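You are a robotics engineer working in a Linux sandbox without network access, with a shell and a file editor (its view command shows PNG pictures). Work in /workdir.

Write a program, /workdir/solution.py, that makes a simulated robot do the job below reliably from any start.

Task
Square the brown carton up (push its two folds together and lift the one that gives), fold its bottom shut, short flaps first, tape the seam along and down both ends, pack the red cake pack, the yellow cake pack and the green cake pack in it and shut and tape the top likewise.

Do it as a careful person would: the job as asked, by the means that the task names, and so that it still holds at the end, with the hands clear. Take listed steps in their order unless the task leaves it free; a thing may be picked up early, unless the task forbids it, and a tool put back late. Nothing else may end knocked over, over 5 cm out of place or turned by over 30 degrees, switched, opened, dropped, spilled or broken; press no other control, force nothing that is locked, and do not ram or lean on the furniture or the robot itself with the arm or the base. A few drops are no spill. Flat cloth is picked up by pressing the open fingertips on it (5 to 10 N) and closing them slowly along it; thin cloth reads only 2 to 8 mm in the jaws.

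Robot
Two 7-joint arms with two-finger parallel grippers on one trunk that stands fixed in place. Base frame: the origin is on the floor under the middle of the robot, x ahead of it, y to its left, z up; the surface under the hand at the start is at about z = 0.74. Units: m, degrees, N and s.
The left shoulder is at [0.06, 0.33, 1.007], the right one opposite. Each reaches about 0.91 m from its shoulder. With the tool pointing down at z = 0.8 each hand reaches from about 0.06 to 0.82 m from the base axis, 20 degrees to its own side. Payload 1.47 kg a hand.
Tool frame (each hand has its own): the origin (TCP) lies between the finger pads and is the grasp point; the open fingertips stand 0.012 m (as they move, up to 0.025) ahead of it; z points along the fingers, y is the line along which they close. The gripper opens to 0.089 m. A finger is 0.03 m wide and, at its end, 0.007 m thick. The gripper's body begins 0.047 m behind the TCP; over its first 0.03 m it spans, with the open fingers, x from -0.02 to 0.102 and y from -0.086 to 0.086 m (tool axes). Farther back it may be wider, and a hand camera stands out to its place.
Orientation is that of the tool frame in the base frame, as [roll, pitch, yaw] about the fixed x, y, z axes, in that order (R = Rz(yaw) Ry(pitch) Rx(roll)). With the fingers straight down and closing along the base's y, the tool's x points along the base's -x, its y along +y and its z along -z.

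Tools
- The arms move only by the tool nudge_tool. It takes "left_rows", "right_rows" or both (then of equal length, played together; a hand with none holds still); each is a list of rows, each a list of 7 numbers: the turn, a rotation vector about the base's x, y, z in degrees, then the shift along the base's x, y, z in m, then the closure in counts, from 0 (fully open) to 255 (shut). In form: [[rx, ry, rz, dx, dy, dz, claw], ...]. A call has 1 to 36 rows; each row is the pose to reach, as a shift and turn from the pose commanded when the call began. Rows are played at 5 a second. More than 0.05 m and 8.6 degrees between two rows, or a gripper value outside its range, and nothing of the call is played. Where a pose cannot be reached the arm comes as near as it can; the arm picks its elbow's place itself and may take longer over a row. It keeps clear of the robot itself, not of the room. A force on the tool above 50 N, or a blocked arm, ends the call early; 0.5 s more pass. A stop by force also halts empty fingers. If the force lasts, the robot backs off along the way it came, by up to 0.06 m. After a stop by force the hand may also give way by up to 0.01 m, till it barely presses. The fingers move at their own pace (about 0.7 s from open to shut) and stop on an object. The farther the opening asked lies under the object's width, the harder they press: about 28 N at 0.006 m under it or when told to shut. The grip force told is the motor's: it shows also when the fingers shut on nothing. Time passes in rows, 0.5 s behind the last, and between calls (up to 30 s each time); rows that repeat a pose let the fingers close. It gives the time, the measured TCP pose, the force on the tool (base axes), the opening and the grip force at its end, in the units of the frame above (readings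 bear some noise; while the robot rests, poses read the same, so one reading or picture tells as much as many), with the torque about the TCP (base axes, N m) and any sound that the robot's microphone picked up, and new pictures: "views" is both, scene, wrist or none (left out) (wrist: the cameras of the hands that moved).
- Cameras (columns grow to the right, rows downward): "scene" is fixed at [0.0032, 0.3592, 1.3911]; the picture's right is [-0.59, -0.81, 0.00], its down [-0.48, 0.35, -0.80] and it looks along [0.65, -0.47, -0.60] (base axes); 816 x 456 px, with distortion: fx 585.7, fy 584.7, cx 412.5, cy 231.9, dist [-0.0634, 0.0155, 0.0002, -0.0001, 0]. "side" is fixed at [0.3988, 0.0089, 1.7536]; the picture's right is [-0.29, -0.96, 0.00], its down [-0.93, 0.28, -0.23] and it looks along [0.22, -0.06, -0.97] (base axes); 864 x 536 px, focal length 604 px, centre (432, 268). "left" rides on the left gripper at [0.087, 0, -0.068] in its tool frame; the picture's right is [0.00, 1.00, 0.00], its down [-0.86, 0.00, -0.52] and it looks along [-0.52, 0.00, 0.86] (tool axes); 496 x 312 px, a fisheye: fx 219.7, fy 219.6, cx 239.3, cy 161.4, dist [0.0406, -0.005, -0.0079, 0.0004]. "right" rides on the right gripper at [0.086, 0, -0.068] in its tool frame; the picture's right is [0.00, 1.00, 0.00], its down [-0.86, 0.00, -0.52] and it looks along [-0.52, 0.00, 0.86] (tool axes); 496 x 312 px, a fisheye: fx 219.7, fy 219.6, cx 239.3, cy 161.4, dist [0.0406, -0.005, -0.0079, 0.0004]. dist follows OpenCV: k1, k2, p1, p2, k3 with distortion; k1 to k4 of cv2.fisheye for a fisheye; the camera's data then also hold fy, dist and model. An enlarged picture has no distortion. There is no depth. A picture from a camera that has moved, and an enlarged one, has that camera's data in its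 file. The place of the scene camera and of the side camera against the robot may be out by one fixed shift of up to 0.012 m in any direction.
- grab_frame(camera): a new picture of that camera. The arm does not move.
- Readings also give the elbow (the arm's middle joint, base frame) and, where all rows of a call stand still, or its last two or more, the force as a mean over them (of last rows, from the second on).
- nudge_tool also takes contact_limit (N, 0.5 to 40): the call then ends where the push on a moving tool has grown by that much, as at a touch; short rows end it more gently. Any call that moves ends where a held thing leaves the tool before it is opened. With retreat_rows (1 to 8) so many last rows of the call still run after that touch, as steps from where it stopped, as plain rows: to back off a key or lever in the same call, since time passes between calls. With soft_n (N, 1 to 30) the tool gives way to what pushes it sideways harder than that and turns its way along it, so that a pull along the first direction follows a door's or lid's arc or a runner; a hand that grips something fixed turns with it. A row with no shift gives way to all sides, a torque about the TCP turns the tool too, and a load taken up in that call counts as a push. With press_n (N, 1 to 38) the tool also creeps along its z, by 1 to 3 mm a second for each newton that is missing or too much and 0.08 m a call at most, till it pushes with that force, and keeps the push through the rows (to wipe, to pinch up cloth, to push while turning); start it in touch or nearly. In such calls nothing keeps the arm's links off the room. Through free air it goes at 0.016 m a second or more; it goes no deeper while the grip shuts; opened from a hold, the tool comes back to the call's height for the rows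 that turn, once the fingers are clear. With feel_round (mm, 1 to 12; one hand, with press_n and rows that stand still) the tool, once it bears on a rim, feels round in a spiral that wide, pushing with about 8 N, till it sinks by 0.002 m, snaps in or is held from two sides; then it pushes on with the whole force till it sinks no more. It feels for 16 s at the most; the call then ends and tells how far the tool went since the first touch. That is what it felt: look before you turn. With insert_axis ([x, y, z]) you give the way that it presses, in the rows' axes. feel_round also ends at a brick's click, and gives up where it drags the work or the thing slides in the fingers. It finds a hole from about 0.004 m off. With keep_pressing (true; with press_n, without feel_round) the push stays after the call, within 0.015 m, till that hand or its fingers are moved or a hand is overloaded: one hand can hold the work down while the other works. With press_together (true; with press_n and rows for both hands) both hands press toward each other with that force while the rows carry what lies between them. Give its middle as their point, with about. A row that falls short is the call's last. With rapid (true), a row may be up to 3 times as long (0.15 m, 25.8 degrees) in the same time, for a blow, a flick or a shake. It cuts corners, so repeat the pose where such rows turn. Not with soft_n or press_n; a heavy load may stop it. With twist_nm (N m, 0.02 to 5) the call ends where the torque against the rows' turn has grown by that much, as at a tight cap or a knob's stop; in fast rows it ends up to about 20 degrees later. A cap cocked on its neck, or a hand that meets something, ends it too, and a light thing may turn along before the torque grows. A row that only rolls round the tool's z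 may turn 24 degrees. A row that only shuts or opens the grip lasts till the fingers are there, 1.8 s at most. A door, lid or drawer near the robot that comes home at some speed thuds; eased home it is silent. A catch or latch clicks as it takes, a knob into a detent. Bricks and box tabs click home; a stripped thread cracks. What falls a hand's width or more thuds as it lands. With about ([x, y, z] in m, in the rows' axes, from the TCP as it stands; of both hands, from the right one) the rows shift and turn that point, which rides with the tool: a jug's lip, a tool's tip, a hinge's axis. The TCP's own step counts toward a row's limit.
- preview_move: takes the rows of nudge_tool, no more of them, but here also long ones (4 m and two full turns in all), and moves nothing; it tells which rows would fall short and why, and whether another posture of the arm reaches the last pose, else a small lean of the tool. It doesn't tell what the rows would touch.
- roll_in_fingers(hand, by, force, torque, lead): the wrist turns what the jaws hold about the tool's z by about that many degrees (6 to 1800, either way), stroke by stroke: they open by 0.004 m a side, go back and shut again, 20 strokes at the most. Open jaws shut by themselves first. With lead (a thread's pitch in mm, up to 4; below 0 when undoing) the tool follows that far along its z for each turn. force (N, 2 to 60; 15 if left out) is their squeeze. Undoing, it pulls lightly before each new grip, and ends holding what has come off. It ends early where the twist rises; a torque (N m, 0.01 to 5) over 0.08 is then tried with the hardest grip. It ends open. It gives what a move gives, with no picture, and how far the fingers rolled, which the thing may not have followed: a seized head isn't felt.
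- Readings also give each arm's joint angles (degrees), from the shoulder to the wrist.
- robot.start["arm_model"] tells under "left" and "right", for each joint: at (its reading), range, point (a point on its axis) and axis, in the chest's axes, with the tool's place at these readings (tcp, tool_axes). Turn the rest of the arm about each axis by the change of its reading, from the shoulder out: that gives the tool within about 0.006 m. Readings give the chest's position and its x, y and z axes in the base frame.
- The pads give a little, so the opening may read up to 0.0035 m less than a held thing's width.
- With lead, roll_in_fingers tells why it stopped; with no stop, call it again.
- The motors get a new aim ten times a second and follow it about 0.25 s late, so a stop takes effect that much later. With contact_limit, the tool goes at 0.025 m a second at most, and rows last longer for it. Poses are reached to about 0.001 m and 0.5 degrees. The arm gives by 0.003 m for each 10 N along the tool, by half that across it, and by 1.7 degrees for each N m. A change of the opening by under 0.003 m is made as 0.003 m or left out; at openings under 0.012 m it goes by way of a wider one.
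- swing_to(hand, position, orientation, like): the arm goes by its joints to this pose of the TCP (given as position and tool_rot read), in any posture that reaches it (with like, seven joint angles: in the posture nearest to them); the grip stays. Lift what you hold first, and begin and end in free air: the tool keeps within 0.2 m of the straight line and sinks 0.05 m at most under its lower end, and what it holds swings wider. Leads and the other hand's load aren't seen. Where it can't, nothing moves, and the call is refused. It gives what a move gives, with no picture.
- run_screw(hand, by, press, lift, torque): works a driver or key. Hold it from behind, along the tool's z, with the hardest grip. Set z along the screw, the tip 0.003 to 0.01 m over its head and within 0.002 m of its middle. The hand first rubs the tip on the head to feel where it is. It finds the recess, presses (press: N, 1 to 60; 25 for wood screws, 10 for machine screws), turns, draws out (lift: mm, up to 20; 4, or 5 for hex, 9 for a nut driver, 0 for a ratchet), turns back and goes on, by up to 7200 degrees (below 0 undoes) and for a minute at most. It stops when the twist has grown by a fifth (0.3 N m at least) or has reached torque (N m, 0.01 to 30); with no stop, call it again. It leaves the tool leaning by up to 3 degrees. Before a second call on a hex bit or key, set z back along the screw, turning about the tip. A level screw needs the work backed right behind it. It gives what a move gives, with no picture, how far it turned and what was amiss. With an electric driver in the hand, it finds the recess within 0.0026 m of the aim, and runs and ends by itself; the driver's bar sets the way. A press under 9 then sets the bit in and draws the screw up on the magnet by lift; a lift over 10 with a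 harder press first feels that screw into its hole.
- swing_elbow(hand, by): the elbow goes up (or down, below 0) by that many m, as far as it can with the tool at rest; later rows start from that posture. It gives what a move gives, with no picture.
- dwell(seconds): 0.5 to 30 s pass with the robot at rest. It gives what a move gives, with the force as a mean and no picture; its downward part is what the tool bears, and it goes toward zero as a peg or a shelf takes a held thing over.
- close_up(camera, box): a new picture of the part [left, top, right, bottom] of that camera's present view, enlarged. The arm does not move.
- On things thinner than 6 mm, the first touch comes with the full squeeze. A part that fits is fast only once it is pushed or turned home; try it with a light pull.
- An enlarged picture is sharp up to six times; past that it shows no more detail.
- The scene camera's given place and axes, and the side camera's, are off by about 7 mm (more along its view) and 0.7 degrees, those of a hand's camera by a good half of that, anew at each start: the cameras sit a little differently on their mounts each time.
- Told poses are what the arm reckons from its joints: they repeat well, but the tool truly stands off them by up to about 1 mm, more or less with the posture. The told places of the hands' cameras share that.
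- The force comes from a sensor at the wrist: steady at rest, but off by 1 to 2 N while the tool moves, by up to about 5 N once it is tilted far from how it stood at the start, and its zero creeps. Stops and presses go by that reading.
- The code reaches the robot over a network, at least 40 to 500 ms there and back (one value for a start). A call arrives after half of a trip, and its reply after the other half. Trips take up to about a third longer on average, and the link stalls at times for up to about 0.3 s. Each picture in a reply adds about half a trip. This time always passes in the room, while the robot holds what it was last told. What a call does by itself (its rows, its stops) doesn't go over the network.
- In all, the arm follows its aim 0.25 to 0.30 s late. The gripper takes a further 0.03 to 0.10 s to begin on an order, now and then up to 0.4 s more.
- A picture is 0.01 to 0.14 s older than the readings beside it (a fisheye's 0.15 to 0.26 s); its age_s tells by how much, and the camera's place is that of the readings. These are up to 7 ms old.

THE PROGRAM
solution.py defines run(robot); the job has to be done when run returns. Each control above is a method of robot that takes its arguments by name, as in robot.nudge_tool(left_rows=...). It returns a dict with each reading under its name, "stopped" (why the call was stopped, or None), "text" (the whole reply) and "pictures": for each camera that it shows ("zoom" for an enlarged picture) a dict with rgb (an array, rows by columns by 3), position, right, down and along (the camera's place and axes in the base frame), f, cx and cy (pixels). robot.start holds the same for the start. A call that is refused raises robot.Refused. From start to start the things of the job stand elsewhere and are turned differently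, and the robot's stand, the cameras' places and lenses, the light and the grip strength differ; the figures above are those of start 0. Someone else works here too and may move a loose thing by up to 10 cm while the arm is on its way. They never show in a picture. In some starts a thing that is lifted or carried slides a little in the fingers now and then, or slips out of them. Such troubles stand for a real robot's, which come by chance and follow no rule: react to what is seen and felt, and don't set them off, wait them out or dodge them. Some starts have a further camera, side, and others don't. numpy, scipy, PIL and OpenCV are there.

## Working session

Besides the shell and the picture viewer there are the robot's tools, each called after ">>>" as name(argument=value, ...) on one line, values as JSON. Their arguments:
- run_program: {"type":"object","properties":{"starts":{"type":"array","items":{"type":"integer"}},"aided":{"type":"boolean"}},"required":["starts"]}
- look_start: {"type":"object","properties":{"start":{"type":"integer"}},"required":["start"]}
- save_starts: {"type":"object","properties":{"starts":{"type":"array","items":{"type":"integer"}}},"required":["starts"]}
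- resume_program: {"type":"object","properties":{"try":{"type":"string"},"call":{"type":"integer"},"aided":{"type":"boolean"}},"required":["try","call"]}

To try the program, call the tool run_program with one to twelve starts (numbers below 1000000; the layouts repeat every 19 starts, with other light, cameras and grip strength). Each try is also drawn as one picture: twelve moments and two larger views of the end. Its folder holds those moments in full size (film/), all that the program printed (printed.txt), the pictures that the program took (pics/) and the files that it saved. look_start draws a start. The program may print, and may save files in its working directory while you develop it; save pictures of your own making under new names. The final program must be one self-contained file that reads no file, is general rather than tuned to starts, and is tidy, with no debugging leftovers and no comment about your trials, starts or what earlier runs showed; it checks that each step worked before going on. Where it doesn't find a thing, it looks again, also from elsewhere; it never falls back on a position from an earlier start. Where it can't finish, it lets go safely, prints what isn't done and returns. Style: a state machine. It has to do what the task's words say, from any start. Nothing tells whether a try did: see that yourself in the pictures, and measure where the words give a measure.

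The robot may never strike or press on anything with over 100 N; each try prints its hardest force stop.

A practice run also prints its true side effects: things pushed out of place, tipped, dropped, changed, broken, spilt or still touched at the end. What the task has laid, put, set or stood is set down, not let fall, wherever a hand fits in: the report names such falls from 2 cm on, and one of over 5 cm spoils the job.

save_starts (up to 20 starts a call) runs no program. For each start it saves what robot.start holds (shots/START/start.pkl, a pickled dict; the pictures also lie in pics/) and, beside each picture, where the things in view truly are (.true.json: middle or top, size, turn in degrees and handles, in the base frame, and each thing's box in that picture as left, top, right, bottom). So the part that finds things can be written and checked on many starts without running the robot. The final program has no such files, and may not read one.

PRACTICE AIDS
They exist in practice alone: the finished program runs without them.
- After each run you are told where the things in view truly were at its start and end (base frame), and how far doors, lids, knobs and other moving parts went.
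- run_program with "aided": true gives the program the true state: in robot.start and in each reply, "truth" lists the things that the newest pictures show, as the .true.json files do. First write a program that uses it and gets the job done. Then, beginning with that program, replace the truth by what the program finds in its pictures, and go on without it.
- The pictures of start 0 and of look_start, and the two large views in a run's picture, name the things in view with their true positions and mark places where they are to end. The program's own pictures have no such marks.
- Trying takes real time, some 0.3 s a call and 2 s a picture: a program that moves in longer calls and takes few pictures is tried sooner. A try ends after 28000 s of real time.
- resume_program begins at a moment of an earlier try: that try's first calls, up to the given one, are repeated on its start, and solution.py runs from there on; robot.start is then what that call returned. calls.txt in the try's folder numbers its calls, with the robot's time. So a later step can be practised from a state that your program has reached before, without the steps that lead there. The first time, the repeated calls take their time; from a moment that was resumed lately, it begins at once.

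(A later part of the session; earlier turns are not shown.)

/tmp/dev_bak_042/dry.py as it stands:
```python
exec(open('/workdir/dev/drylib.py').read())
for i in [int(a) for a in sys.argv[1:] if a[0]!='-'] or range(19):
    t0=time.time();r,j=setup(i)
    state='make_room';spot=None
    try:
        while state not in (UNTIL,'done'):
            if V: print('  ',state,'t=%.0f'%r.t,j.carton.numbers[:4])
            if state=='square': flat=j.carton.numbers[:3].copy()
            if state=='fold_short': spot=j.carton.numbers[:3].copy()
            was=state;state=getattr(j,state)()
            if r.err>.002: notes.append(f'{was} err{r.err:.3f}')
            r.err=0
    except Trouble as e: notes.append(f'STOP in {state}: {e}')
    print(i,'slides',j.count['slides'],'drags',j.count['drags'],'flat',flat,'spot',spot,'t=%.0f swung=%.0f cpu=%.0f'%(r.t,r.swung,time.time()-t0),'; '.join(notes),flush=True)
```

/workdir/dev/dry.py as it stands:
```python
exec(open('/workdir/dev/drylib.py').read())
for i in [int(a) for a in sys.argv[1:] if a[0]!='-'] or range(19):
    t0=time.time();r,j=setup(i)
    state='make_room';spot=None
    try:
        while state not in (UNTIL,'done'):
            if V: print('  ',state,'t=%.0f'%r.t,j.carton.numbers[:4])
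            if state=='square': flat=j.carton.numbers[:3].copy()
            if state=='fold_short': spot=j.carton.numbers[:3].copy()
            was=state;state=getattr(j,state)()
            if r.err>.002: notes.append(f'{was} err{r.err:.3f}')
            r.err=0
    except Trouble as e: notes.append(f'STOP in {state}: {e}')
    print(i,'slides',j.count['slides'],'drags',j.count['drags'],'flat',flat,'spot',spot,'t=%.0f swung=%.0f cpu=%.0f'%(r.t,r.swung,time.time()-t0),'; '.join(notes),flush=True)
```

```bash
cd /workdir && grep -vE '^(      |   true|   fit C)' runs/059_start52/log.txt | cut -c1-200
```

```text
== find_gun call 666 t=0 cpu=0
== topple_gun call 681 t=1097 cpu=6
    plan right (210, 30) [0.5 1.5 1.5 1.5] [ 29.  39. -47.  92.  63.  50. 106.]
== find_gun call 684 t=1117 cpu=6
   fallen Gun[ 0.786 -0.282][103.754  -0.18  357.556   0.001] q0.86/375
== fetch_gun call 699 t=1135 cpu=11
    plan right (30, -15) [1.5 1.5 1.5 1.5] [ 16.  43. -18.  74.  23.  53. -38.]
   fit Gun[ 0.79  -0.281][104.244  -0.18  357.556   0.001] q0.54/90
== find_gun call 713 t=1168 cpu=16
   fallen Gun[ 0.681 -0.447][ 46.694  -3.126 358.858   0.003] q0.86/397
== fetch_gun call 725 t=1182 cpu=21
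   fit Gun[ 0.682 -0.449][ 47.135  -3.126 358.858   0.003] q0.70/118
   feel [-0.002  0.003  1.961  0.002] q0.67/86
== find_gun call 746 t=1220 cpu=26
== take_stock call 760 t=1237 cpu=31
   fit Gun[ 0.668 -0.458][19.986  0.     0.     0.   ] q0.91/101
== take_gun call 767 t=1249 cpu=38
   fit Gun[ 0.669 -0.458][20.034  0.     0.     0.   ] q0.90/102
   fit Gun[ 0.667 -0.459][19.854  0.     0.     0.   ] q0.77/120
    plan left (0.08, -40, 60, 180) [0.4 0.9 1.5 1.5] [ 154.  -63. -118.   83.    9.   62.  -99.]
    plan left (0.075, 45, -1) [0.4 1.5 1.5 1.5] [ 93.  21. -68. 119.  82.  47. -99.]
   fit Gun[ 0.671 -0.459][20.345  0.     0.     0.   ] q0.66/122
== tape call 786 t=1286 cpu=46
   feel [-0.005  0.004  0.821  0.002] q0.68/83
    plan left (0.08, -40, 60, 180) [0.4 0.9 1.5 1.5] [ 154.  -63. -118.   83.    9.   62.  -99.]
    plan left (0.075, 45, -1) [0.5 1.5 1.5 1.5] [ 93.  21. -68. 119.  82.  47. -99.]
   feel [-0.007  0.003  3.179  0.003] q0.81/83
== return_gun call 848 t=1372 cpu=48
   feel [-0.009  0.006  2.39   0.003] q0.70/84
== check_tape call 865 t=1400 cpu=52
taped [1 1 1 1 1 1 1 1 1 1 1 1 1 1 1 1 1 1]
The carton is packed, and taped at both ends.
== end call 878 t=1417 cpu=53 Carton[ 0.558 -0.108][-73.6  87.8  90.   90.   89.4  89.7] q0.89/288 red[ 0.582 -0.182 20.211] q0.83/53 yellow[ 0.532 -0.037 18.431] q0.61/57 green[ 0.557 -0.111 18.431] 
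```

```bash
cd /workdir && rm -rf dev_bak_059 && cp -r dev dev_bak_059 && export OMP_NUM_THREADS=1 && (python3 dev/dry.py 0 1 2 3 4 5 6 7 8 9 > /tmp/dry_a.txt 2>&1 &) ; (OMP_NUM_THREADS=1 python3 dev/dry.py 10 11 12 13 14 15 16 17 18 > /tmp/dry_b.txt 2>&1 &) ; sleep 5; sed -n 1,52p dev/f_job.py; sed -n 545,1097p dev/f_job.py | head -290
```

```text
# ---------------------------------------------------------------------------------------------- the job

def flap_pose(carton, flap, angle, R, claw, face=1, aside=0.0, radius=0.062):
    """The pose with the fingertips on a flap's outer face (1) or inner face (-1), when it is folded in by that angle."""
    hinge, inward = carton.hinge(flap)
    up, normal = Z * cos(angle) + inward * sin(angle), face * (Z * sin(angle) - inward * cos(angle))
    return tips_on(hinge + aside * carton.level_axes()[0] + radius * up + normal * BOARD / 2, normal, R, claw)


def footprints(places, length, width):
    """Points all over a rectangle (from and to, along its own x and y), for each place x, y, yaw of it."""
    u, v = (a.ravel() for a in np.meshgrid(np.linspace(*length, 7), np.linspace(*width, 5)))
    x, y, yaw = np.asarray(places, float).T[..., None]
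    return np.stack([x + u * cos(yaw) - v * sin(yaw), y + u * sin(yaw) + v * cos(yaw), TABLE + 0.01 + 0 * (x + u)], -1)


class Seam:
    """The way of the gun's roller: up the right wall of a shut carton, along its top and down its left wall.

    A station on it is how far ahead of the top's middle the roller is, how high over it, and the gun's rake."""
    WALL, TAIL, FORCE = LENGTH / 2 + BOARD + Gun.ROLLER_RADIUS, 0.052, 6.5

    def __init__(self, carton, gun, first_rake):
        self.gun, self.ahead = gun, -carton.level_axes()[0]
        self.top = carton.middle() + (LONG_HINGE + BOARD / 2) * Z
        self.up = [(-self.WALL, z, first_rake) for z in (-self.TAIL, -0.005)]
        self.over = [(s, Gun.ROLLER_RADIUS, np.interp(s, [-0.104, 0.104], [first_rake, 43]))
                     for s in (-0.104, -0.07, -0.035, 0.01, 0.06, 0.104)]
        self.down = [(self.WALL, z, 43) for z in (-0.009, -self.TAIL)]

    def point(self, s, z):
        return self.top + s * self.ahead + z * Z

    def pose(self, station, ahead=0.0, up=0.0):
        """The pose of the hand that has the roller at a station, or that far off it."""
        s, z, rake = station
        axes = np.column_stack([-self.ahead * cos(rake) - Z * sin(rake), Z * cos(rake) - self.ahead * sin(rake),
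                                np.cross(Z, self.ahead)])
        return self.gun.hand_for(axes, self.point(s + ahead, z + up) - axes @ Gun.ROLLER)

    def give(self, station, inward):
        """How far the roller yields to one newton, most of it by twisting the wrist."""
        lever = np.cross(self.point(*station[:2]) - self.pose(station).p, inward)
        return 0.0003 + 0.03 * lever @ lever

    def route(self):
        return [self.pose(self.up[0], -0.05, 0.01), self.pose(self.up[0], -0.02), *map(self.pose, self.up + self.over + self.down),
                self.pose(self.down[1], 0.02, 0.04), self.pose(self.down[1], 0.025, 0.1)]



    def sheared(self, angle):
        return Carton(False, False, *self.carton.numbers[:3], angle).boxes()

    def top_wall_pose(self, R, angle, height, x=-0.03):
        """The pose with the fingertips this high over the upper wall, when the side walls stand at that angle."""
        return tips_on(self.lying_point(x + WIDTH * cos(angle), 2 * BOARD + WIDTH * sin(angle) + height), Z, R, 140)

    def shear(self, R, begin, end, seconds, x=-0.03):
        """With the left fingertips on the upper wall, draw it over till the side walls stand at an angle, and back."""
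        hands = self.hands
        along = self.carton.level_axes()[0]
        height = hands.aim['left'].p[2] - self.top_wall_pose(R, begin, 0).p[2]

        def arc(first, last):
            return [shifted(self.top_wall_pose(R, a, 0, x), height * (along * cos(a) + Z * sin(a)))
                    for a in np.linspace(first, last, 10)]

        hands.move(0.08, left=arc(begin, end))
        hands.wait(seconds)
        hands.move(0.08, left=arc(end, 95 if end > 90 else 85))
        hands.shift('left', 0.05 * Z, 0.05)

    def square(self):
        """Push the two folds together and lift the one that gives, then draw the walls over so that they stay up."""
        hands, (along, _) = self.hands, self.carton.level_axes()
        flat = self.carton.numbers[3] < 10
        begin = 0 if flat else self.carton.numbers[3]
        angles = np.linspace(max(begin, 15), 90, 16)

        def at_fold(hand, angle, inward=None, height=0.0):
            inward = np.interp(angle, [10, 20, 30, 45, 60], [1, 0.8, 0.55, 0.25, 0.15]) if inward is None else inward
            if hand == 'left':
                R = frame(lean(-along, np.interp(angle, [55, 90], [7, 22])), -along)
                return edge_at(self.lying_point(-LENGTH / 2 + 0.013 * inward, np.interp(angle, [55, 90], [0.002, 0.024]) + height), R, -1, 140)
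            R = frame(lean(along, np.interp(angle, [10, 45, 90], [12, 20, 25])), -along)
            return edge_at(self.lying_point(LENGTH / 2 + WIDTH * cos(angle) - 0.01 * inward, 0.002 + WIDTH * sin(angle) + height), R, 1, 140)

        on_top = frame(lean(-along, 33), -along)
        over = [shifted(at_fold('left', 90), -0.03 * along + 0.02 * Z), shifted(self.top_wall_pose(on_top, 93, 0.03), -0.13 * along),
                self.top_wall_pose(on_top, 93, 0.03), self.top_wall_pose(on_top, 93, 0.005)]
        ways = {}
        for hand, then in (('left', over + [self.top_wall_pose(on_top, 135, 0)]), ('right', [])):
            poses = [at_fold(hand, begin, -0.7, 0.09), at_fold(hand, begin, -0.7, 0.01), *(at_fold(hand, a) for a in angles[::5]), *then]
            ways[hand] = hands.plan(hand, [()], lambda: poses, self.room(self.carton), seeds=80)
        self.approach(**ways)
        self.confirm(self.carton, *HANDS)
        hands.move(0.1, **{h: ways[h].poses[1:2] for h in HANDS})
        zero = hands.force('right')
        if flat:
            for hand in HANDS:
                require(hands.shift(hand, -0.02 * Z, 0.01, touch=3), 'the table is not felt beside the fold')
            left, right = (shifted(hands.aim[h], z * Z) for h, z in zip(HANDS, (0.0003, 0.003)))
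            hands.move(0.02, left=[shifted(left, s * along) for s in (0, 0.009, 0.015, 0.024)],
                       right=[shifted(right, z * Z - s * along) for s, z in ((0, 0), (0.007, 0), (0.011, 0), (0.018, 0.02))])
            require(hands.push('right', -along, zero) > 2, 'the folds are not felt between the hands')
        else:
            hands.move(0.03, left=[at_fold('left', begin, -0.7)], right=[at_fold('right', begin, -0.7, -0.004)])
        hands.move(0.08, **{h: [at_fold(h, a) for a in angles[:5]] for h in HANDS})
        require(1 < hands.push('right', -along, zero) < 18, 'the fold does not give')
        hands.move(0.08, **{h: [at_fold(h, a) for a in angles[5:]] for h in HANDS})
        hands.move(0.12, left=over)
        hands.press('left', -Z, 4, hands.force('left'))
        hands.move(0.1, right=[shifted(hands.aim['right'], s * along + z * Z) for s, z in ((0.005, 0.005), (0.01, 0.01), (0.11, 0.09))])
        self.shear(on_top, 93, 133, 4)
        self.carton = Carton(False, False, *self.carton.numbers[:3], 82, give=(20, 2))
        return 'true_up'

    def true_up(self):
        """Draw the walls over, one way or the other, till they rest at right angles."""
        hands, carton = self.hands, self.carton
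        self.look(carton)
        angle, (along, _) = carton.numbers[3], carton.level_axes()
        if abs(angle - 90) < 2.5 + 0.7 * self.count['shears']:
            return 'turn_over'
        self.count['shears'] += 1
        carton.spread[3] = 1
        end, x = (135, -0.03) if angle < 90 else (62, 0.03)

        def make(facing, tilt):
            out = turn(Z, facing) @ -along
            R = frame(lean(out, tilt), out)
            return [self.top_wall_pose(R, a, z, x) for a, z in ((angle, 0.05), (angle, 0.005), (90, 0), (end, 0))]

        way = hands.plan('left', itertools.product((0, -25, 25, 50), (20, 33, 45)), make, self.room(carton),
                         [self.sheared(a) for a in (angle, angle, 90, end)])
        self.approach(left=way)
        self.confirm(carton, 'left')
        hands.move(0.08, left=way.poses[1:2])
        hands.press('left', -Z, 4, hands.force('left'))
        self.shear(way.poses[0].R, angle, end, min(3 * self.count['shears'] ** 2, 30) if end > 90 else 1, x)
        carton.numbers[3], carton.spread[3] = 90, 20
        return 'true_up'

    # ------------------------------------------------------------------------------------------ turning over

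    def carry(self, after, tip):
        """Take the carton between both hands by its end walls, tip its top away by that angle, and set it down."""
        hands, carton = self.hands, self.carton
        along, boxes, begin, end = carton.level_axes()[0], carton.boxes(), carton.middle(), after.middle()
        high, lift = (TABLE + 0.175, 0.02) if tip else (begin[2] + 0.006, 0.004)

        def stage(f, z):
            spin = turn(Z, f * (after.numbers[2] - carton.numbers[2])) @ turn(along, -tip * f)
            return np.array([*(begin + f * (end - begin))[:2], z]), spin

        stages = [(stage(0, begin[2]), gap) for gap in (0.045, 0.012, -0.005)]
        stages += [(stage(f, np.interp(f, [0, 0.3, 0.7, 1], [begin[2] + lift, high, high, end[2] + lift + 0.005])), -0.005)
                   for f in (0, 0.1, 0.2, 0.3, 0.5, 0.7, 0.8, 0.9, 1)]
        stages += [(stage(1, end[2] + z), gap) for z, gap in ((0.008, -0.005), (-0.001, -0.005), (-0.001, 0.012), (0.01, 0.045))]
        near = [placed(boxes, spin, at - spin @ begin) for (at, spin), _ in stages]
        ways = {}
        for hand, out in zip(HANDS, (-along, along)):
            def make(raised, begun, side):
                up = turn(along, begun) @ Z
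                R = frame(-out * cos(raised) - up * sin(raised), side * up)
                grip = edge_at(out * (LENGTH / 2 + BOARD) + 0.008 * up, R, side, 85)
                return [Pose(at + spin @ (grip.p + gap * out), spin @ R, 85) for (at, spin), gap in stages]

            options = itertools.product((25, 35, 45, 55, 63), (15, 30, 45, 60, 70, 80) if tip else (-20, 0, 20), (-1, 1))
            ways[hand] = hands.plan(hand, options, make, self.room(carton), near)
        self.approach(**ways)
        self.confirm(carton, *HANDS)

        def both(speed, part):
            hands.move(speed, **{h: ways[h].poses[part] for h in HANDS})

        def squeeze(along):
            return hands.push('left', along, zeros['left']) + hands.push('right', -along, zeros['right'])

        both(0.1, slice(1, 2))
        zeros = {h: hands.force(h) for h in HANDS}
        both(0.03, slice(2, 3))
        require(squeeze(along) > 5, 'the carton is not felt between the hands')
        self.carton, self.former = after, [carton]
        both(0.09, slice(3, -3))
        require(squeeze(after.level_axes()[0]) > 5, 'the carton has left the hands')
        self.former = []
        both(0.02, slice(-3, -2))
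        both(0.03, slice(-2, -1))
        both(0.1, slice(-1, None))

    def turn_over(self):
        """A quarter turn: first to stand bottom up, then to lie on its side again, and at last to stand upright."""
        carton, (x, y, yaw) = self.carton, self.work_spot()
        if carton.standing:
            self.carry(Carton(False, False, x, y, yaw - 15, carton.numbers[3], (90,) * 4, give=(2, 2)), 90)
            self.look(self.carton)
            return 'turn_over'
        self.carry(Carton(True, carton.is_shut(), x, y, yaw, 180 - carton.numbers[3]), 90)
        return 'spread_flaps' if carton.is_shut() else 'fold_short'

    # ------------------------------------------------------------------------------------------ flaps

    def expect(self, flaps, give):
        """Note the angles at which the flaps should be now, and by how much they may be off."""
        self.carton = Carton(True, self.carton.other_end_shut, *self.carton.numbers[:4], flaps, (2, give))

    def fold_short(self):
        """Push both short flaps in at once, well past level, so that they stay low."""
        hands, carton = self.hands, self.carton
        self.look(carton)
        along, across = carton.level_axes()
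        headroom = carton.hinge(LEFT)[0][2] - max([TABLE, *(corners(p.boxes())[:, 2].max() for p in self.contents())])
        first = min(carton.numbers[4:6].min(), 0) - 18
        deepest = 90 + np.degrees(np.arcsin(min((headroom - 0.008) / FLAP, sin(34))))
        angles = (first, 0, 30, 60, 90, deepest)

        def path(hand, angles, early, late, nearer, facing):
            flap, out = (LEFT, -along) if hand == 'left' else (RIGHT, along)
            return [flap_pose(carton, flap, a, frame(lean(out, np.interp(a, [60, 130], [early, late]), -across, nearer),
                                                     turn(Z, facing) @ out), 225) for a in angles]

        ways = hands.pair(*(hands.plans(hand, itertools.product((20, 35), (10, 20, 30), (0, 15, 30), (0, -40, 40, -80, 80)),
                                        lambda *option: path(hand, angles, *option), self.room(carton),
                                        [carton.folded(a + 8) for a in angles]) for hand in HANDS))
        paths = {h: path(h, np.linspace(first, deepest, 15), *ways[h].option) for h in HANDS}
        self.approach(**ways)
        self.confirm(carton, *HANDS)
        zeros = {h: hands.force(h) for h in HANDS}
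        hands.move(0.08, **paths)
        hands.wait(6)
        felt = [np.linalg.norm(hands.force(h) - zeros[h]) for h in HANDS]
        hands.move(0.1, **{h: [*paths[h][-2:5:-1], shifted(paths[h][6], 0.07 * Z)] for h in HANDS})
        self.expect((65, 65, *carton.numbers[6:]), (8, 8, 4, 4))
        require(min(felt) > 1.2, 'a short flap was not felt')
        return 'fold_long'

    def fold_long(self):
        """The right hand holds the short flaps down while the left folds the near flap; then it folds the far one."""
        hands, carton = self.hands, self.carton
        self.look(carton)
        (along, across), room = carton.level_axes(), self.room(carton)
        hinges = (carton.hinge(LEFT)[0] + carton.hinge(RIGHT)[0]) / 2

        def crosswise(z, toward):
            return frame(z, np.cross(along, z) * np.sign(np.cross(along, z) @ toward))

        def hold(right, far, side, offset):
            R = crosswise(lean(along, right, across, far), side * across)
            p = hinges + offset * across + Z * (0.004 - 0.05 * sin(right)) - R[:, 2] * fingertip(0)
            return [Pose(p - back * R[:, 2], R, 0) for back in (0.11, 0.05, -0.008)]

        swung = [carton.folded(115, a)[8 + NEAR] for a in (30, 60, 90)]
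        holders = hands.plans('right', itertools.product((0, 8), (-8, 0, 8, 16), (-1, 1), (0.025, 0.035, 0.045)), hold, room,
                              [carton.folded(115)] * 2 + [[*carton.folded(115), *swung]])
        begin = carton.numbers[4 + NEAR]
        by_edge = not carton.other_end_shut
        angles = np.linspace(begin if by_edge else begin - 15, 90, 11)

        def fold_near(nearer, left, aside):
            R, (hinge, inward) = crosswise(lean(-across, nearer, -along, left), -across), carton.hinge(NEAR)
            poses = [flap_pose(carton, NEAR, a, R, 255, aside=aside) for a in angles]
            if by_edge:
                for k, a in enumerate(angles):
                    edge = hinge + aside * along + (Z * cos(a) + inward * sin(a)) * (FLAP - np.interp(a, [25, 45], [0.004, 0.002]))
                    poses[k] = shifted(poses[k], np.interp(a, [40, 65], [1, 0]) * (edge - R[:, 2] * fingertip(255) - poses[k].p))
            return [shifted(poses[0], 0.03 * Z if by_edge else -0.03 * across), *poses]

        folders = hands.plans('left', itertools.product((20, 30, 40), (0, 10, 20, 30, 40), (0, -0.02)), fold_near, room,
                              [carton.folded(100, max(a, begin) + 3) for a in (begin, *angles)])
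        folder, holder = hands.pair(folders, holders).values()
        far_angles = np.linspace(carton.numbers[4 + FAR] - 15, 90, 9)

        def fold_far(farther, right, facing):
            R = frame(lean(across, farther, along, right), turn(Z, facing) @ across)
            poses = [flap_pose(carton, FAR, a, R, 225, aside=folder.option[2]) for a in far_angles]
            return [shifted(poses[0], np.interp(far_angles[0], [-45, -15], [0.027, 0.008]) * across), *poses]

        closer = hands.plan('right', itertools.product((-10, 0, 10, 20), (0, 15, 30, 45), (0, -45, -90, -135, 45)), fold_far, room,
                            [carton.folded(90, 90, max(a, far_angles[0] + 15) + 5) for a in (-90, *far_angles)],
                            [folder.balls[-1]] * 10)
        self.approach(left=folder, right=holder)
        self.confirm(carton, *HANDS)
        zeros = {h: hands.force(h) for h in HANDS}
        hands.move(0.08, right=holder.poses[1:])
        require(hands.push('right', -Z, zeros['right']) > 1.2, 'the short flaps are not felt under the right hand')
        hands.move(0.05, left=folder.poses[1:])
        hands.move(0.1, right=holder.poses[1::-1])
        hands.press('left', -Z, 9, zeros['left'])
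        hands.travel('right', closer, [*room, *carton.folded(90, 90)])
        zeros['right'] = hands.force('right')
        hands.move(0.06, right=closer.poses[1:])
        hands.press('right', -Z, 7, zeros['right'])
        hands.wait(10)
        hands.move(0.1, **{h: [shifted(hands.aim[h], z * Z + c * s * across) for z, c in ((0.04, 0.015), (0.08, 0.05), (0.12, 0.06))]
                           for h, s in zip(HANDS, (-1, 1))})
        self.expect((87, 87, 50, 50), (2, 2, 15, 15))
        return 'take_gun'

    # ------------------------------------------------------------------------------------------ taping

    def firm_grip(self):
        """The grip that has the gun's handle in the jaws and the palm behind it."""
        return Held(self.gun, 'right', [-0.075, -0.0175, 0.03], 48)

    def gun_grasps(self):
        held, gun = self.firm_grip(), self.gun
        return self.hands.plans('right', [()], lambda: [held.hand_for(*gun.pose(), 60, z) for z in (0.1, 0.055, 0, 0.02, 0.045)],
                                self.room(gun), seeds=80)

    def taping_ways(self, held):
        """The seam, the gun's way along it, and the left hand's ways to hold the flaps: first astride, then beside it.

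        The more the gun is raked at the first wall, the better it presses."""
        hands, carton = self.hands, self.carton
        across, room, shut = carton.level_axes()[1], self.room(carton, self.gun), carton.folded(90, 90, 90)

        def pin(s, toward, tilt, facing):
            out = turn(Z, toward) @ seam.ahead
            R = frame(lean(out, tilt), turn(Z, facing) @ out)
            return [tips_on(seam.point(s, z) + (0.05 + z / 3) * across, Z, R, 225) for z in (0.04, 0.004, 0)]

        def straddle(s, tilt, side):
            R = frame(lean(seam.ahead, tilt), side * seam.ahead)
            return [tips_on(seam.point(s, z), Z, R, claw) for z, claw in ((0.1, 0), (0.05, 20), (0.02, 95), (0, 95))]

        ways = hands.plans('right', [(112,), (100,), (88,)], lambda rake: Seam(carton, held, rake).route(), room, seeds=80)
        for way in sorted(ways, key=lambda way: -way.score - 0.03 * way.option[0])[:4]:
            seam = Seam(carton, held, *way.option)
            with contextlib.suppress(NoWay):
                second = hands.plan('left', itertools.product((-0.03, 0, 0.03, 0.06, 0.08), (-25, -40, -55, -70, -90),
                                                              (25, 38, 50, 60), (0, 180)),
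                                    pin, room, [shut] * 3, [np.vstack(way.balls[6:])] * 3)
                first = hands.plan('left', itertools.product((0.06, 0.075), (25, 35, 45), (-1, 1)), straddle, room,
                                   [carton.folded(90, a, a) for a in (50, 50, 75, 90)], [np.vstack(way.balls[:7])] * 4,
                                   second.postures[0])
                return seam, way, first, second
        raise NoWay('the arms have no clear way along the seam')
```

```bash
cd /workdir && sed -n 835,1100p dev/f_job.py
```

```text
    def take_gun(self):
        """Take the gun in a posture from which it can be carried low to the carton."""
        hands, held = self.hands, self.firm_grip()
        self.look(self.carton)
        require(self.carton.numbers[6:].min() > 25, 'a long flap stands up again')
        self.look(self.gun, ['right'], (60, 90, 120, 150))
        ways = self.gun_grasps()
        with hands.laden('right', held.balls()):
            way = hands.handiest('right', ways, self.taping_ways(held)[1].postures[0], self.room(self.gun), -1)
        self.pick_up(held, way, 255)
        return 'tape'

    def lay(self, seam, stations, inward, zero):
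        """Roll the tape on from the first of these stations to the last, and once more if it is not heard to unroll."""
        hands, widest = self.hands, seam.gun.squeezed + 0.0006
        for again in (True, False):
            hands.heard = ''
            hands.press('right', inward, seam.FORCE, zero, seam.give(stations[0], inward), widest)
            for last, station in zip(stations, stations[1:]):
                give = seam.give(station, inward)
                depth = (hands.aim['right'].p - seam.pose(last).p) @ inward + seam.FORCE * (give - seam.give(last, inward))
                hands.move(0.035, right=[shifted(seam.pose(station), depth * inward)])
                hands.press('right', inward, seam.FORCE, zero, give, widest)
            if 'rip' in hands.heard or not again:
                return
            hands.move(0.05, right=[shifted(seam.pose(station), -0.004 * inward) for station in stations[::-1]])
            self.feel()

    def tape(self):
        """One strip: up the right wall, along the seam and down the left wall, while the left hand holds the flaps."""
        hands, carton = self.hands, self.carton
        self.feel()
        seam, way, first, second = self.taping_ways(self.held)
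        ahead = seam.ahead
        self.approach(left=first, right=way)
        self.confirm(carton, 'left')
        self.feel()
        zero = hands.force('left')
        hands.move(0.06, left=first.poses[1:])
        hands.press('left', -Z, 20, zero)

        hands.move(0.08, right=[*seam.route()[:2], seam.pose(seam.up[0], -0.004)])
        self.lay(seam, seam.up, ahead, hands.force('right'))
        hands.move(0.04, right=[seam.pose(seam.up[1], -0.002), seam.pose(seam.up[1], 0, 0.017), seam.pose(seam.over[0], -0.007, 0.004),
                                seam.pose(seam.over[0], 0, 0.004)])
        zero = hands.force('right')
        self.lay(seam, seam.over[:3], -Z, zero)
        hands.shift('left', 0.05 * Z + 0.02 * ahead, 0.06)
        hands.travel('left', second, [*self.room(carton), *carton.folded(90, 90, 90)])
        hands.move(0.06, left=second.poses[1:2])
        hands.press('left', -Z, 20, hands.force('left'))
        self.lay(seam, seam.over[2:], -Z, zero)
        hands.move(0.04, right=[seam.pose(seam.over[-1], 0.012, 0.002), seam.pose(seam.down[0], 0.003, 0.016), seam.pose(seam.down[0], 0.004)])
        self.count['strips', carton.other_end_shut] += 1
        self.lay(seam, seam.down, -ahead, hands.force('right'))
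        hands.heard = ''
        hands.move(0.05, right=[seam.pose(seam.down[1], 0.005), *seam.route()[-2:]])
        for extra in (0.13, 0.16):
            if 'snap' not in hands.heard:
                hands.move(0.05, right=[seam.pose(seam.down[1], 0.025, extra)])
        hands.move(0.08, left=second.poses[:1])
        self.expect((90,) * 4, (1, 1, 8, 8))
        return 'return_gun'

    def return_gun(self):
        self.park('left')
        self.put_back()
        return 'check_tape'

    def tape_shown(self, views):
        """Whether tape shows at points along the seam and down the end walls, in a view from the left and one from the right."""
        carton = self.carton
        sighting = self.sight(views, carton)
        require(sighting.found() and sighting.is_shut(), 'the carton is not seen shut')
        carton.become(sighting)
        (along, across), top = carton.level_axes(), carton.middle() + (LONG_HINGE + BOARD / 2) * Z
        seam, wall = top + np.outer(np.linspace(-0.096, 0.096, 12), along), top - np.outer((0.016, 0.028, 0.04), Z)
        return np.concatenate([np.any([view.shows_tape(seam, across) for view in views], axis=0),
                               *(view.shows_tape(wall + (LENGTH / 2 + BOARD) * out, across)
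                                 for view, out in zip(views, (-along, along)))])

    def check_tape(self):
        """The flaps have to lie flat, with tape all along the seam and down both end walls; else another strip follows."""
        carton, along, taped = self.carton, self.carton.level_axes()[0], np.zeros(18, bool)
        for aside, tilts in (((-10, 0, 15), (25, 35)), ((-25, 25), (30, 40)), ((-15, 0, 20, 40), (20, 30))):
            with contextlib.suppress(NoWay):
                self.watch(tilts=tilts, left=(carton.middle() - 0.03 * along, bearing(-along) + np.array(aside)),
                           right=(carton.middle() + 0.03 * along, -bearing(along) + np.array(aside)))
                taped |= self.tape_shown(self.views(*HANDS))
            if taped.all():
                break
        print('taped', np.array(taped, int))
        if not taped.all() and self.count['strips', carton.other_end_shut] < 3:
            return 'straighten' if self.astray() else 'take_gun'
        if not taped.all():
            print('Not done: the tape is not seen to stick all along its way')
        self.ends_taped = 1 + carton.other_end_shut
        return 'done' if carton.other_end_shut else 'turn_over'

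    # ------------------------------------------------------------------------------------------ packing

    def spread_flaps(self):
        """Bend both long flaps outward, so that the hand and its camera fit in between them."""
        hands, carton = self.hands, self.carton
        self.look(carton)
        if self.astray():
            return 'straighten'
        if carton.numbers[6:].max() < -15 or self.count['spreads'] >= 3:
            return 'check_packs'
        self.count['spreads'] += 1
        along, across = carton.level_axes()

        def plans(hand, flap, out, side):
            begin = carton.numbers[4 + flap]
            angles = np.linspace(begin + 12, -45 - 8 * self.count['spreads'], 7)

            def make(early, late, sideways, facing):
                poses = [flap_pose(carton, flap, a, frame(lean(out, np.interp(a, [-55, 10], [late, early]), side, sideways),
                                                          turn(Z, facing) @ out), 255, -1, 0.012 * side @ along, 0.05) for a in angles]
                return [shifted(poses[0], 0.07 * Z), *poses]

            return hands.plans(hand, itertools.product((-8, 0), (0, 15), (15, 25, 35), (0, -45, 45, -90, 90)), make,
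                               self.room(carton), [carton.folded(0, min(a, begin), min(a, begin)) for a in (begin, *angles)])

        ways = hands.pair(plans('left', NEAR, -across, -along), plans('right', FAR, across, along))
        self.approach(**ways)
        self.confirm(carton, *HANDS)
        hands.move(0.06, **{h: ways[h].poses[1:] for h in HANDS})
        hands.wait(2)
        hands.move(0.06, **{h: [shifted(hands.aim[h], 0.08 * Z)] for h in HANDS})
        self.expect((*carton.numbers[4:6], -24, -24), (4, 4, 12, 12))
        return 'spread_flaps'

    def contents(self):
        return [pack for pack in self.packs if pack.colour in self.packed]

    def note_pack(self, pack):
        """Note whether a pack lies in the carton, and where."""
        along, across = (axis @ (pack.middle() - self.carton.middle()) for axis in self.carton.level_axes())
        self.packed.pop(pack.colour, None)
        if abs(along) < LENGTH / 2 and abs(across) < WIDTH / 2:
            self.packed[pack.colour] = along
        pack.floor = 2 * BOARD * (pack.colour in self.packed)

    def in_the_way(self):
        """The packs in the carton that leave too little room in its middle, each with the end (-1, 1) that it belongs at."""
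        packs = sorted(self.contents(), key=lambda pack: self.packed[pack.colour])
        ends = (-1, 1) if len(packs) == 2 else [np.sign(s) for s in self.packed.values()]
        return [(pack, end) for pack, end in zip(packs, ends) if end * self.packed[pack.colour] - pack.size[1] / 2 < 0.0435]

    def check_packs(self):
        """See how the packs lie in the carton."""
        carton = self.carton
        views = self.look(carton, tilts=(0, 8))
        for pack in self.contents():
            place = carton.middle() + self.packed[pack.colour] * carton.level_axes()[0]
            pack.numbers = np.array([*place[:2], carton.numbers[2] + 90])
        for pack in self.contents():
            sighting = self.sight(views, pack)
            if sighting.found():
                pack.become(sighting)
            elif not pack.looks_right(views):
                self.look(pack, any_shape=True)
            self.note_pack(pack)
        if len(self.packed) == len(self.packs):
            return 'fold_short'
        return 'push_pack' if self.in_the_way() and self.count['pushes', len(self.packed)] < 3 else 'pack'

    def push_pack(self):
        """One hand pushes a pack to its end of the carton with shut fingers, while the other backs that wall."""
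        hands, carton, (pack, end) = self.hands, self.carton, self.in_the_way()[0]
        self.count['pushes', len(self.packed)] += 1
        (along, across), here, room = carton.level_axes(), self.packed[pack.colour], self.room(carton)
        out, (pusher, backer) = end * along, HANDS[::int(end)]
        askew = abs(wrap(pack.numbers[2] - carton.numbers[2] + 90, 180))
        behind = min([pack.size[1] / 2 + 0.021 + 0.0003 * askew,
                      *(abs(s - here) / 2 for s in self.packed.values() if s != here)])
        stroke = LENGTH / 2 - pack.size[1] - 0.002 + behind - end * here

        def push(side, pitch):
            R = frame(lean(-side * across, pitch), side * across)
            tips = pack.middle() + 0.004 * Z - behind * out - R[:, 2] * fingertip(255)
            return [Pose(tips + s * out + z * Z, R, 255) for s, z in ((0, 0.19), (0, 0.035), (0, 0), (stroke, 0))]

        def back(raised, side, aside):
            R = frame(-out * cos(raised) - Z * sin(raised), side * Z)
            wall = carton.middle() + (LENGTH / 2 + BOARD) * out + aside * across
            return [edge_at(wall + gap * out + z * Z, R, side, 85) for gap, z in ((0.045, 0.03), (0.002, 0))]

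        ways = {pusher: hands.plans(pusher, itertools.product((-1, 1), (5, 11, 17, 24)), push, room, [carton.boxes()] * 4),
                backer: hands.plans(backer, itertools.product((25, 35, 45, 55), (-1, 1), (0, -0.02, 0.02)), back, room,
                                    [carton.boxes()] * 2)}
        ways = hands.pair(ways['left'], ways['right'])
        self.approach(**ways)
        self.confirm(carton, *HANDS)
        hands.move(0.08, **{h: ways[h].poses[1:2] for h in HANDS})
        above, _, beside, pushed = ways[pusher].poses
        require(not hands.move(0.03, touch=5, **{pusher: [beside]}), f'the fingers do not go down beside the {pack.name}')
        hands.move(0.03, touch=5, **{pusher: [pushed]})
        hands.move(0.08, **{pusher: [shifted(hands.aim[pusher], z * Z - 0.025 * out) for z in (0, 0.19)],
                            backer: ways[backer].poses[:1]})
        self.packed[pack.colour] = end * (LENGTH - pack.size[1]) / 2
        return 'check_packs'

    def pack(self):
        """Put the next pack into the carton, crosswise and near to its middle. If no hand can take it, slide it first."""
        hands, carton = self.hands, self.carton
        pack = next(pack for pack in self.packs if pack.colour not in self.packed)
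        self.look(pack, [self.hand_at(pack)], (60, 90, 120, 150))
        places = list(self.packed.values())
        s = np.mean(places) if len(places) == 2 else -0.018 if sum(places) > 0 else 0.018
        floor = carton.middle() + s * carton.level_axes()[0] - (SHORT_HINGE - BOARD / 2) * Z
        wide, opened, closed = (claw_for(pack.size[1] + gap) for gap in (0.024, 0.01, -0.004))

        def grasp(hand, pitch, offset):
            return Held(pack, hand, [offset, 0, pack.size[2] - 0.003], pitch)

        def way_in(held, side, claw):
            return [held.hand_for(turn(Z, carton.numbers[2] + side * 90), floor, claw, z) for z in (0.2, 0.13, 0.07, 0.012, 0)]

        def way_to(held, spin):
            return [held.hand_for(turn(Z, pack.numbers[2] + spin), pack.pose()[1], wide, z) for z in (0.09, 0.04, 0, 0.02, 0.05)]

        able, choices = [], []
        for hand in HANDS:
            for place in hands.plans(hand, itertools.product((-1, 1), (12, 18, 24), (0, -0.012, 0.012)),
                                     lambda side, *how: way_in(grasp(hand, *how), side, opened),
                                     self.room(carton, pack), [carton.boxes()] * 5)[:1]:
                able.append(hand)
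                held = grasp(hand, *place.option[1:])
                picks = hands.plans(hand, [(held, 0), (held, 180)], way_to, self.room(pack), seeds=60)
                choices += [(pick, place) for pick in picks[:1]]
        require(able, 'no hand has a clear way into the carton', NoWay)
        span, room = pack.size[1] / 2 + 0.026, 0.004 * (1 + self.count['grasps', pack.colour])
        cramped = distance(footprints([pack.numbers], (-0.035, 0.035), (-span, span)), self.others(pack)).min() < room
        strained = all(pick.margins.min() < 0.1 for pick, _ in choices)
        if (cramped or strained) and self.slide_pack(pack, lambda body: (
                shortfall(0.6, np.min([self.reach(hand, body.mean(1)) for hand in able], 0))
                + shortfall(distance(body, self.others(pack)).min(1), 0.06))):
            return 'pack'
        require(choices, f'no hand has a clear way to the {pack.name}', NoWay)
        pick, place = max(choices, key=lambda ways: ways[0].score + ways[1].score)
        (held, spin), side = pick.option, place.option[0]
        self.count['grasps', pack.colour] += 1
        pack.numbers[2] += spin
        self.pick_up(held, pick, closed)
        self.approach(**{held.hand: place._replace(poses=way_in(held, side, closed))})
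        self.confirm(carton, *HANDS)
        self.feel()
        above, *_, down = way_in(held, side, closed)
        hands.move(0.06, **{held.hand: [above]})
        touched = hands.move(0.03, touch=3.5, **{held.hand: [shifted(down, -0.02 * Z)]})
        require(touched and hands.aim[held.hand].p[2] < floor[2] + pack.size[2] + 0.019,
                f'the {pack.name} does not come to rest on the floor')
        self.unload(turn(Z, carton.numbers[2] + 90), floor)
        self.packed[pack.colour], pack.floor = s, 2 * BOARD
        hands.grip(held.hand, opened)
        hands.move(0.08, **{held.hand: [above._replace(claw=opened)]})
        return 'check_packs'


def run(robot):
    Job(robot).run()
```

```bash
cd /workdir && cat dev/f_head.py dev/f_arm.py
```

```text
"""Square up a flat carton, fold and tape its bottom, pack three cake packs in it, fold and tape its top.

The job is a state machine (class Job). Below it lie the two arms with a clearance model and a planner
(Arm, Hands), and the eyes, which fit models made of boxes to the hand cameras' pictures (View, Thing).
Lengths are in metres, angles in degrees, forces in newtons, all in the base frame unless said otherwise.
"""
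import collections
import contextlib
import copy
import functools
import itertools
import re

import cv2
import numpy as np
from scipy.sparse.csgraph import dijkstra
from scipy.spatial.transform import Rotation

X, Y, Z = EYE = np.eye(3)
HANDS = ('left', 'right')
OTHER = dict(zip(HANDS, HANDS[::-1]))
TABLE = 0.74

# The carton: length and width between its folds, the board, the flaps, and how far their hinges lie from its middle.
LENGTH, WIDTH, BOARD, FLAP = 0.210, 0.160, 0.003, 0.081
LONG_HINGE, SHORT_HINGE = 0.0457, 0.0417
PACK = np.array([0.135, 0.056, 0.038])
PACKS = ('red', 'yellow', 'green')
LEFT, RIGHT, NEAR, FAR = range(4)

Pose = collections.namedtuple('Pose', 'p R claw')
Way = collections.namedtuple('Way', 'poses postures balls option margins score')


class Trouble(Exception):
    """A step did not come out as it should."""


class NoWay(Trouble):
    """No move was found for a step, and none was made."""


def require(condition, otherwise, kind=Trouble):
    if not condition:
        raise kind(otherwise)


# ---------------------------------------------------------------------------------------------- geometry

def sin(angle):
    return np.sin(np.radians(angle))


def cos(angle):
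    return np.cos(np.radians(angle))


def unit(v):
    v = np.asarray(v, float)
    return v / np.linalg.norm(v, axis=-1, keepdims=True)


def turn(axis, angle):
    K = np.cross(EYE, unit(axis))
    return EYE + sin(angle) * K + (1 - cos(angle)) * K @ K


def heading(angle):
    return np.array([cos(angle), sin(angle), 0.0])


def bearing(v):
    return np.degrees(np.arctan2(v[1], v[0]))


def wrap(angle, period=360):
    return (angle + period / 2) % period - period / 2


def shortfall(value, wanted):
    return np.maximum(wanted - value, 0)


def frame(z, x_hint):
    """Axes with this z, and x as near to x_hint as can be."""
    z = unit(z)
    x = unit(x_hint - z * (z @ x_hint))
    return np.column_stack([x, np.cross(z, x), z])


def lean(toward, angle, also_toward=X, also_angle=0):
    """The tool's z when it points down and the wrist leans over in one or two level directions."""
    return unit(-Z - toward * sin(angle) / cos(angle) - also_toward * sin(also_angle) / cos(also_angle))


def box(centre, axes, size):
    """A box as a 3 x 5 array: its axes, its centre and its half sizes."""
    return np.column_stack([axes, centre, np.asarray(size, float) / 2])


def placed(boxes, axes, origin):
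    boxes = np.array(boxes, float)
    boxes[:, :, :4] = axes @ boxes[:, :, :4]
    boxes[:, :, 3] += origin
    return boxes


def disc(centre, radius, height):
    return [box(centre, turn(Z, a), [2.01 * radius * cos(11.25), 2.01 * radius * sin(11.25), height])
            for a in np.arange(0, 180, 22.5)]


def corners(boxes):
    signs = np.array(list(itertools.product((-1, 1), repeat=3)))
    return np.concatenate([b[:, 3] + (signs * b[:, 4]) @ b[:, :3].T for b in boxes])


def distance(points, boxes):
    """From each point to the nearest box; below 0 inside."""
    least = np.ones(points.shape[:-1])
    for b in boxes:
        out = np.abs((points - b[:, 3]) @ b[:, :3]) - b[:, 4]
        deepest = np.maximum(np.maximum(out[..., 0], out[..., 1]), out[..., 2])
        out = np.maximum(out, 0)
        least = np.minimum(least, np.sqrt(np.einsum('...i,...i', out, out)) + np.minimum(deepest, 0))
    return least


def inside(points, outline):
    """How far within a convex outline on the table the points lie."""
    normals = unit((np.roll(outline, -1, 0) - outline) @ [[0, 1], [-1, 0]])
    normals *= np.sign((outline.mean(0) - outline[0]) @ normals[0])
    return (points[..., :2] @ normals.T - (outline * normals).sum(1)).min(-1)


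def first_hit(origin, rays, boxes):
    """How far each ray goes before it meets a box."""
    least = np.full(len(rays), np.inf)
    for b in boxes:
        start, pace = (origin - b[:, 3]) @ b[:, :3], rays @ b[:, :3] + 1e-12
        one, other = (-b[:, 4] - start) / pace, (b[:, 4] - start) / pace
        enter, leave = np.minimum(one, other).max(1), np.maximum(one, other).min(1)
        least = np.where((enter <= leave) & (enter > 0), np.minimum(least, enter), least)
    return least




# ---------------------------------------------------------------------------------------------- arms

def opening(claw):
    return max(0.0888 - 0.000346 * claw, 0.0)


def claw_for(width):
    return int(np.clip(round((opening(0) - width) / 0.000346), 0, 255))


def fingertip(claw):
    """How far the fingertips stand ahead of the TCP."""
    return np.interp(claw, [0, 95, 140], [0.012, 0.022, 0.0245])


def hand_balls(claw):
    """Balls (x, y, z, radius) that stand for a hand, in its tool frame; the first FINGERS of them are the fingers."""
    half, tip = opening(claw) / 2, fingertip(claw)
    wide, back = (np.interp(half, [0, 0.028, 0.044], values) for values in ([0.036, 0.061, 0.07], [0.052, 0.057, 0.068]))
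    paired = [(-0.007, half + 0.003, tip - 0.008, 0.008), (0.007, half + 0.003, tip - 0.008, 0.008),
              (0, half + 0.002, tip - 0.035, 0.015), (0, wide, -back, 0.018), (0, (half + wide) / 2, -0.035, 0.015),
              (0, 0.031, -0.068, 0.022), (0, 0.024, -0.098, 0.029), (0, 0.018, -0.13, 0.035)]
    single = [(0, 0, -0.068, 0.022), (0, 0, -0.17, 0.043), (0, 0, -0.21, 0.043), (0, 0, -0.25, 0.043),
              (-0.034, 0, -0.1, 0.025), (0.087, 0, -0.068, 0.023), (0.058, 0, -0.105, 0.018)]
    return np.array([(x, s * y, z, r) for x, y, z, r in paired for s in (-1, 1)] + single)


def ball_gap(balls, others):
    """From each ball to the nearest of the others."""
    least = np.ones(balls.shape[:-1])
    centres = np.ascontiguousarray(balls[..., :3])
    squares = np.einsum('...i,...i', centres, centres)
    for other in others:
        least = np.minimum(least, np.sqrt(np.abs(squares - centres @ (2 * other[:3]) + other[:3] @ other[:3])) - other[3])
    return least - balls[..., 3]


FINGERS, LINKS = 6, 7


class Arm:
    """The kinematics of one arm, for many postures at once."""

    def __init__(self, start, hand):
        model, chest, origin = start['arm_model'][hand], np.array(start['chest axes']).T, np.array(start['chest position'])
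        self.at, (self.low, self.high) = np.array(model['at']), np.array(model['range'], float).T
        self.points, self.axes = np.array(model['point']) @ chest.T + origin, unit(np.array(model['axis']) @ chest.T)
        self.tcp = chest @ model['tcp'] + origin
        self.tool = Rotation.from_matrix(chest @ np.array(model['tool_axes']).T).as_matrix()
        self.crosses = np.array([np.cross(EYE, a) for a in self.axes])
        self.shoulder, self.high[5] = self.points[1], min(self.high[5], 163)
        q = np.random.default_rng(0).uniform(self.low, self.high, (8000, 7))
        joints = self.forward(q)[2]
        self.seeds = q[(joints[:, 3, 2] > 1.1) & (joints[:, 3, 0] > 0) & (joints[:, 5, 0] > 0.15) & (q[:, 3] > 60)]

    def forward(self, q):
        """The TCP, the tool's axes, and the joints' places and axes."""
        q = np.radians(np.atleast_2d(q) - self.at)[:, :, None, None]
        R, shift, joints, axes = np.tile(EYE, (len(q), 1, 1)), 0, [], []
        for i, K in enumerate(self.crosses):
            joints.append(R @ self.points[i] + shift)
            axes.append(R @ self.axes[i])
            R = R @ (EYE + np.sin(q[:, i]) * K + (1 - np.cos(q[:, i])) * (K @ K))
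            shift = joints[-1] - R @ self.points[i]
        return R @ self.tcp + shift, R @ self.tool, np.stack(joints, 1), np.stack(axes, 1)

    def solve(self, p, R, q, steps=30):
        """Postures near to q for these poses, and by how much they miss them."""
        q, low, high = np.array(np.atleast_2d(q), float), self.low + 3, self.high - 3
        for left in range(steps, -1, -1):
            tcp, tool, joints, axes = self.forward(q)
            miss = np.hstack([p - tcp, 0.25 * Rotation.from_matrix(R @ tool.transpose(0, 2, 1)).as_rotvec()])
            error = np.linalg.norm(miss, axis=1)
            if left == 0 or error.max() < 2e-4:
                return q, error
            moves = np.concatenate([np.cross(axes, tcp[:, None] - joints), 0.25 * axes], 2)
            for _ in range(2):
                damped = moves.transpose(0, 2, 1) @ moves + (1e-5 + 0.05 * error ** 2)[:, None, None] * np.eye(6)
                step = (moves @ np.linalg.solve(damped, miss[..., None]))[..., 0]
                moves = moves * ~(((q <= low) & (step < 0)) | ((q >= high) & (step > 0)))[..., None]
            q = np.clip(q + np.degrees(step / np.maximum(2 * np.abs(step).max(1, keepdims=True), 1)), low, high)

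    def balls(self, q, claw, load=()):
        """Balls for the hand, for what it holds, and for the arm (the wrist last but two, the elbow last)."""
        tcp, tool, joints, _ = self.forward(q)
        own = np.array([*hand_balls(claw), *load])
        elbow, wrist = joints[:, 3], joints[:, 5]
        links = [((wrist + tcp - 0.247 * tool[:, :, 2]) / 2, 0.05), (0.75 * wrist + 0.25 * elbow, 0.052),
                 ((wrist + elbow) / 2, 0.055), (0.25 * wrist + 0.75 * elbow, 0.065), (wrist, 0.062),
                 ((elbow + self.shoulder) / 2, 0.075), (elbow, 0.09)]
        centres = np.concatenate([tcp[:, None] + own[:, :3] @ tool.transpose(0, 2, 1), np.stack([c for c, _ in links], 1)], 1)
        return np.dstack([centres, np.tile([*own[:, 3], *(r for _, r in links)], (len(tcp), 1))])

    def off_trunk(self, balls):
        """How far the hand and the forearm keep from the two shoulders."""
        return ball_gap(balls[:, :-2], np.array([[*self.shoulder * [1, side, 1], 0.14] for side in (-1, 1)])).min(1)

    def ease(self, q, balls):
        """How far the joints are from their stops, and the arm from being stretched or cramped; 1 is ample."""
        wrist, elbow = balls[:, -3, :3], balls[:, -1, :3]
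        stops = np.min([*(q - self.low).T, *(self.high - q).T, np.abs(q[:, 5]) + 5], axis=0) - 3
        stretch = np.min([0.649 - np.linalg.norm(wrist - self.shoulder, axis=1), self.off_trunk(balls),
                          elbow[:, 0] + 0.04, elbow[:, 2] - 1.04], axis=0)
        return stops / 20, stretch / 0.04
```

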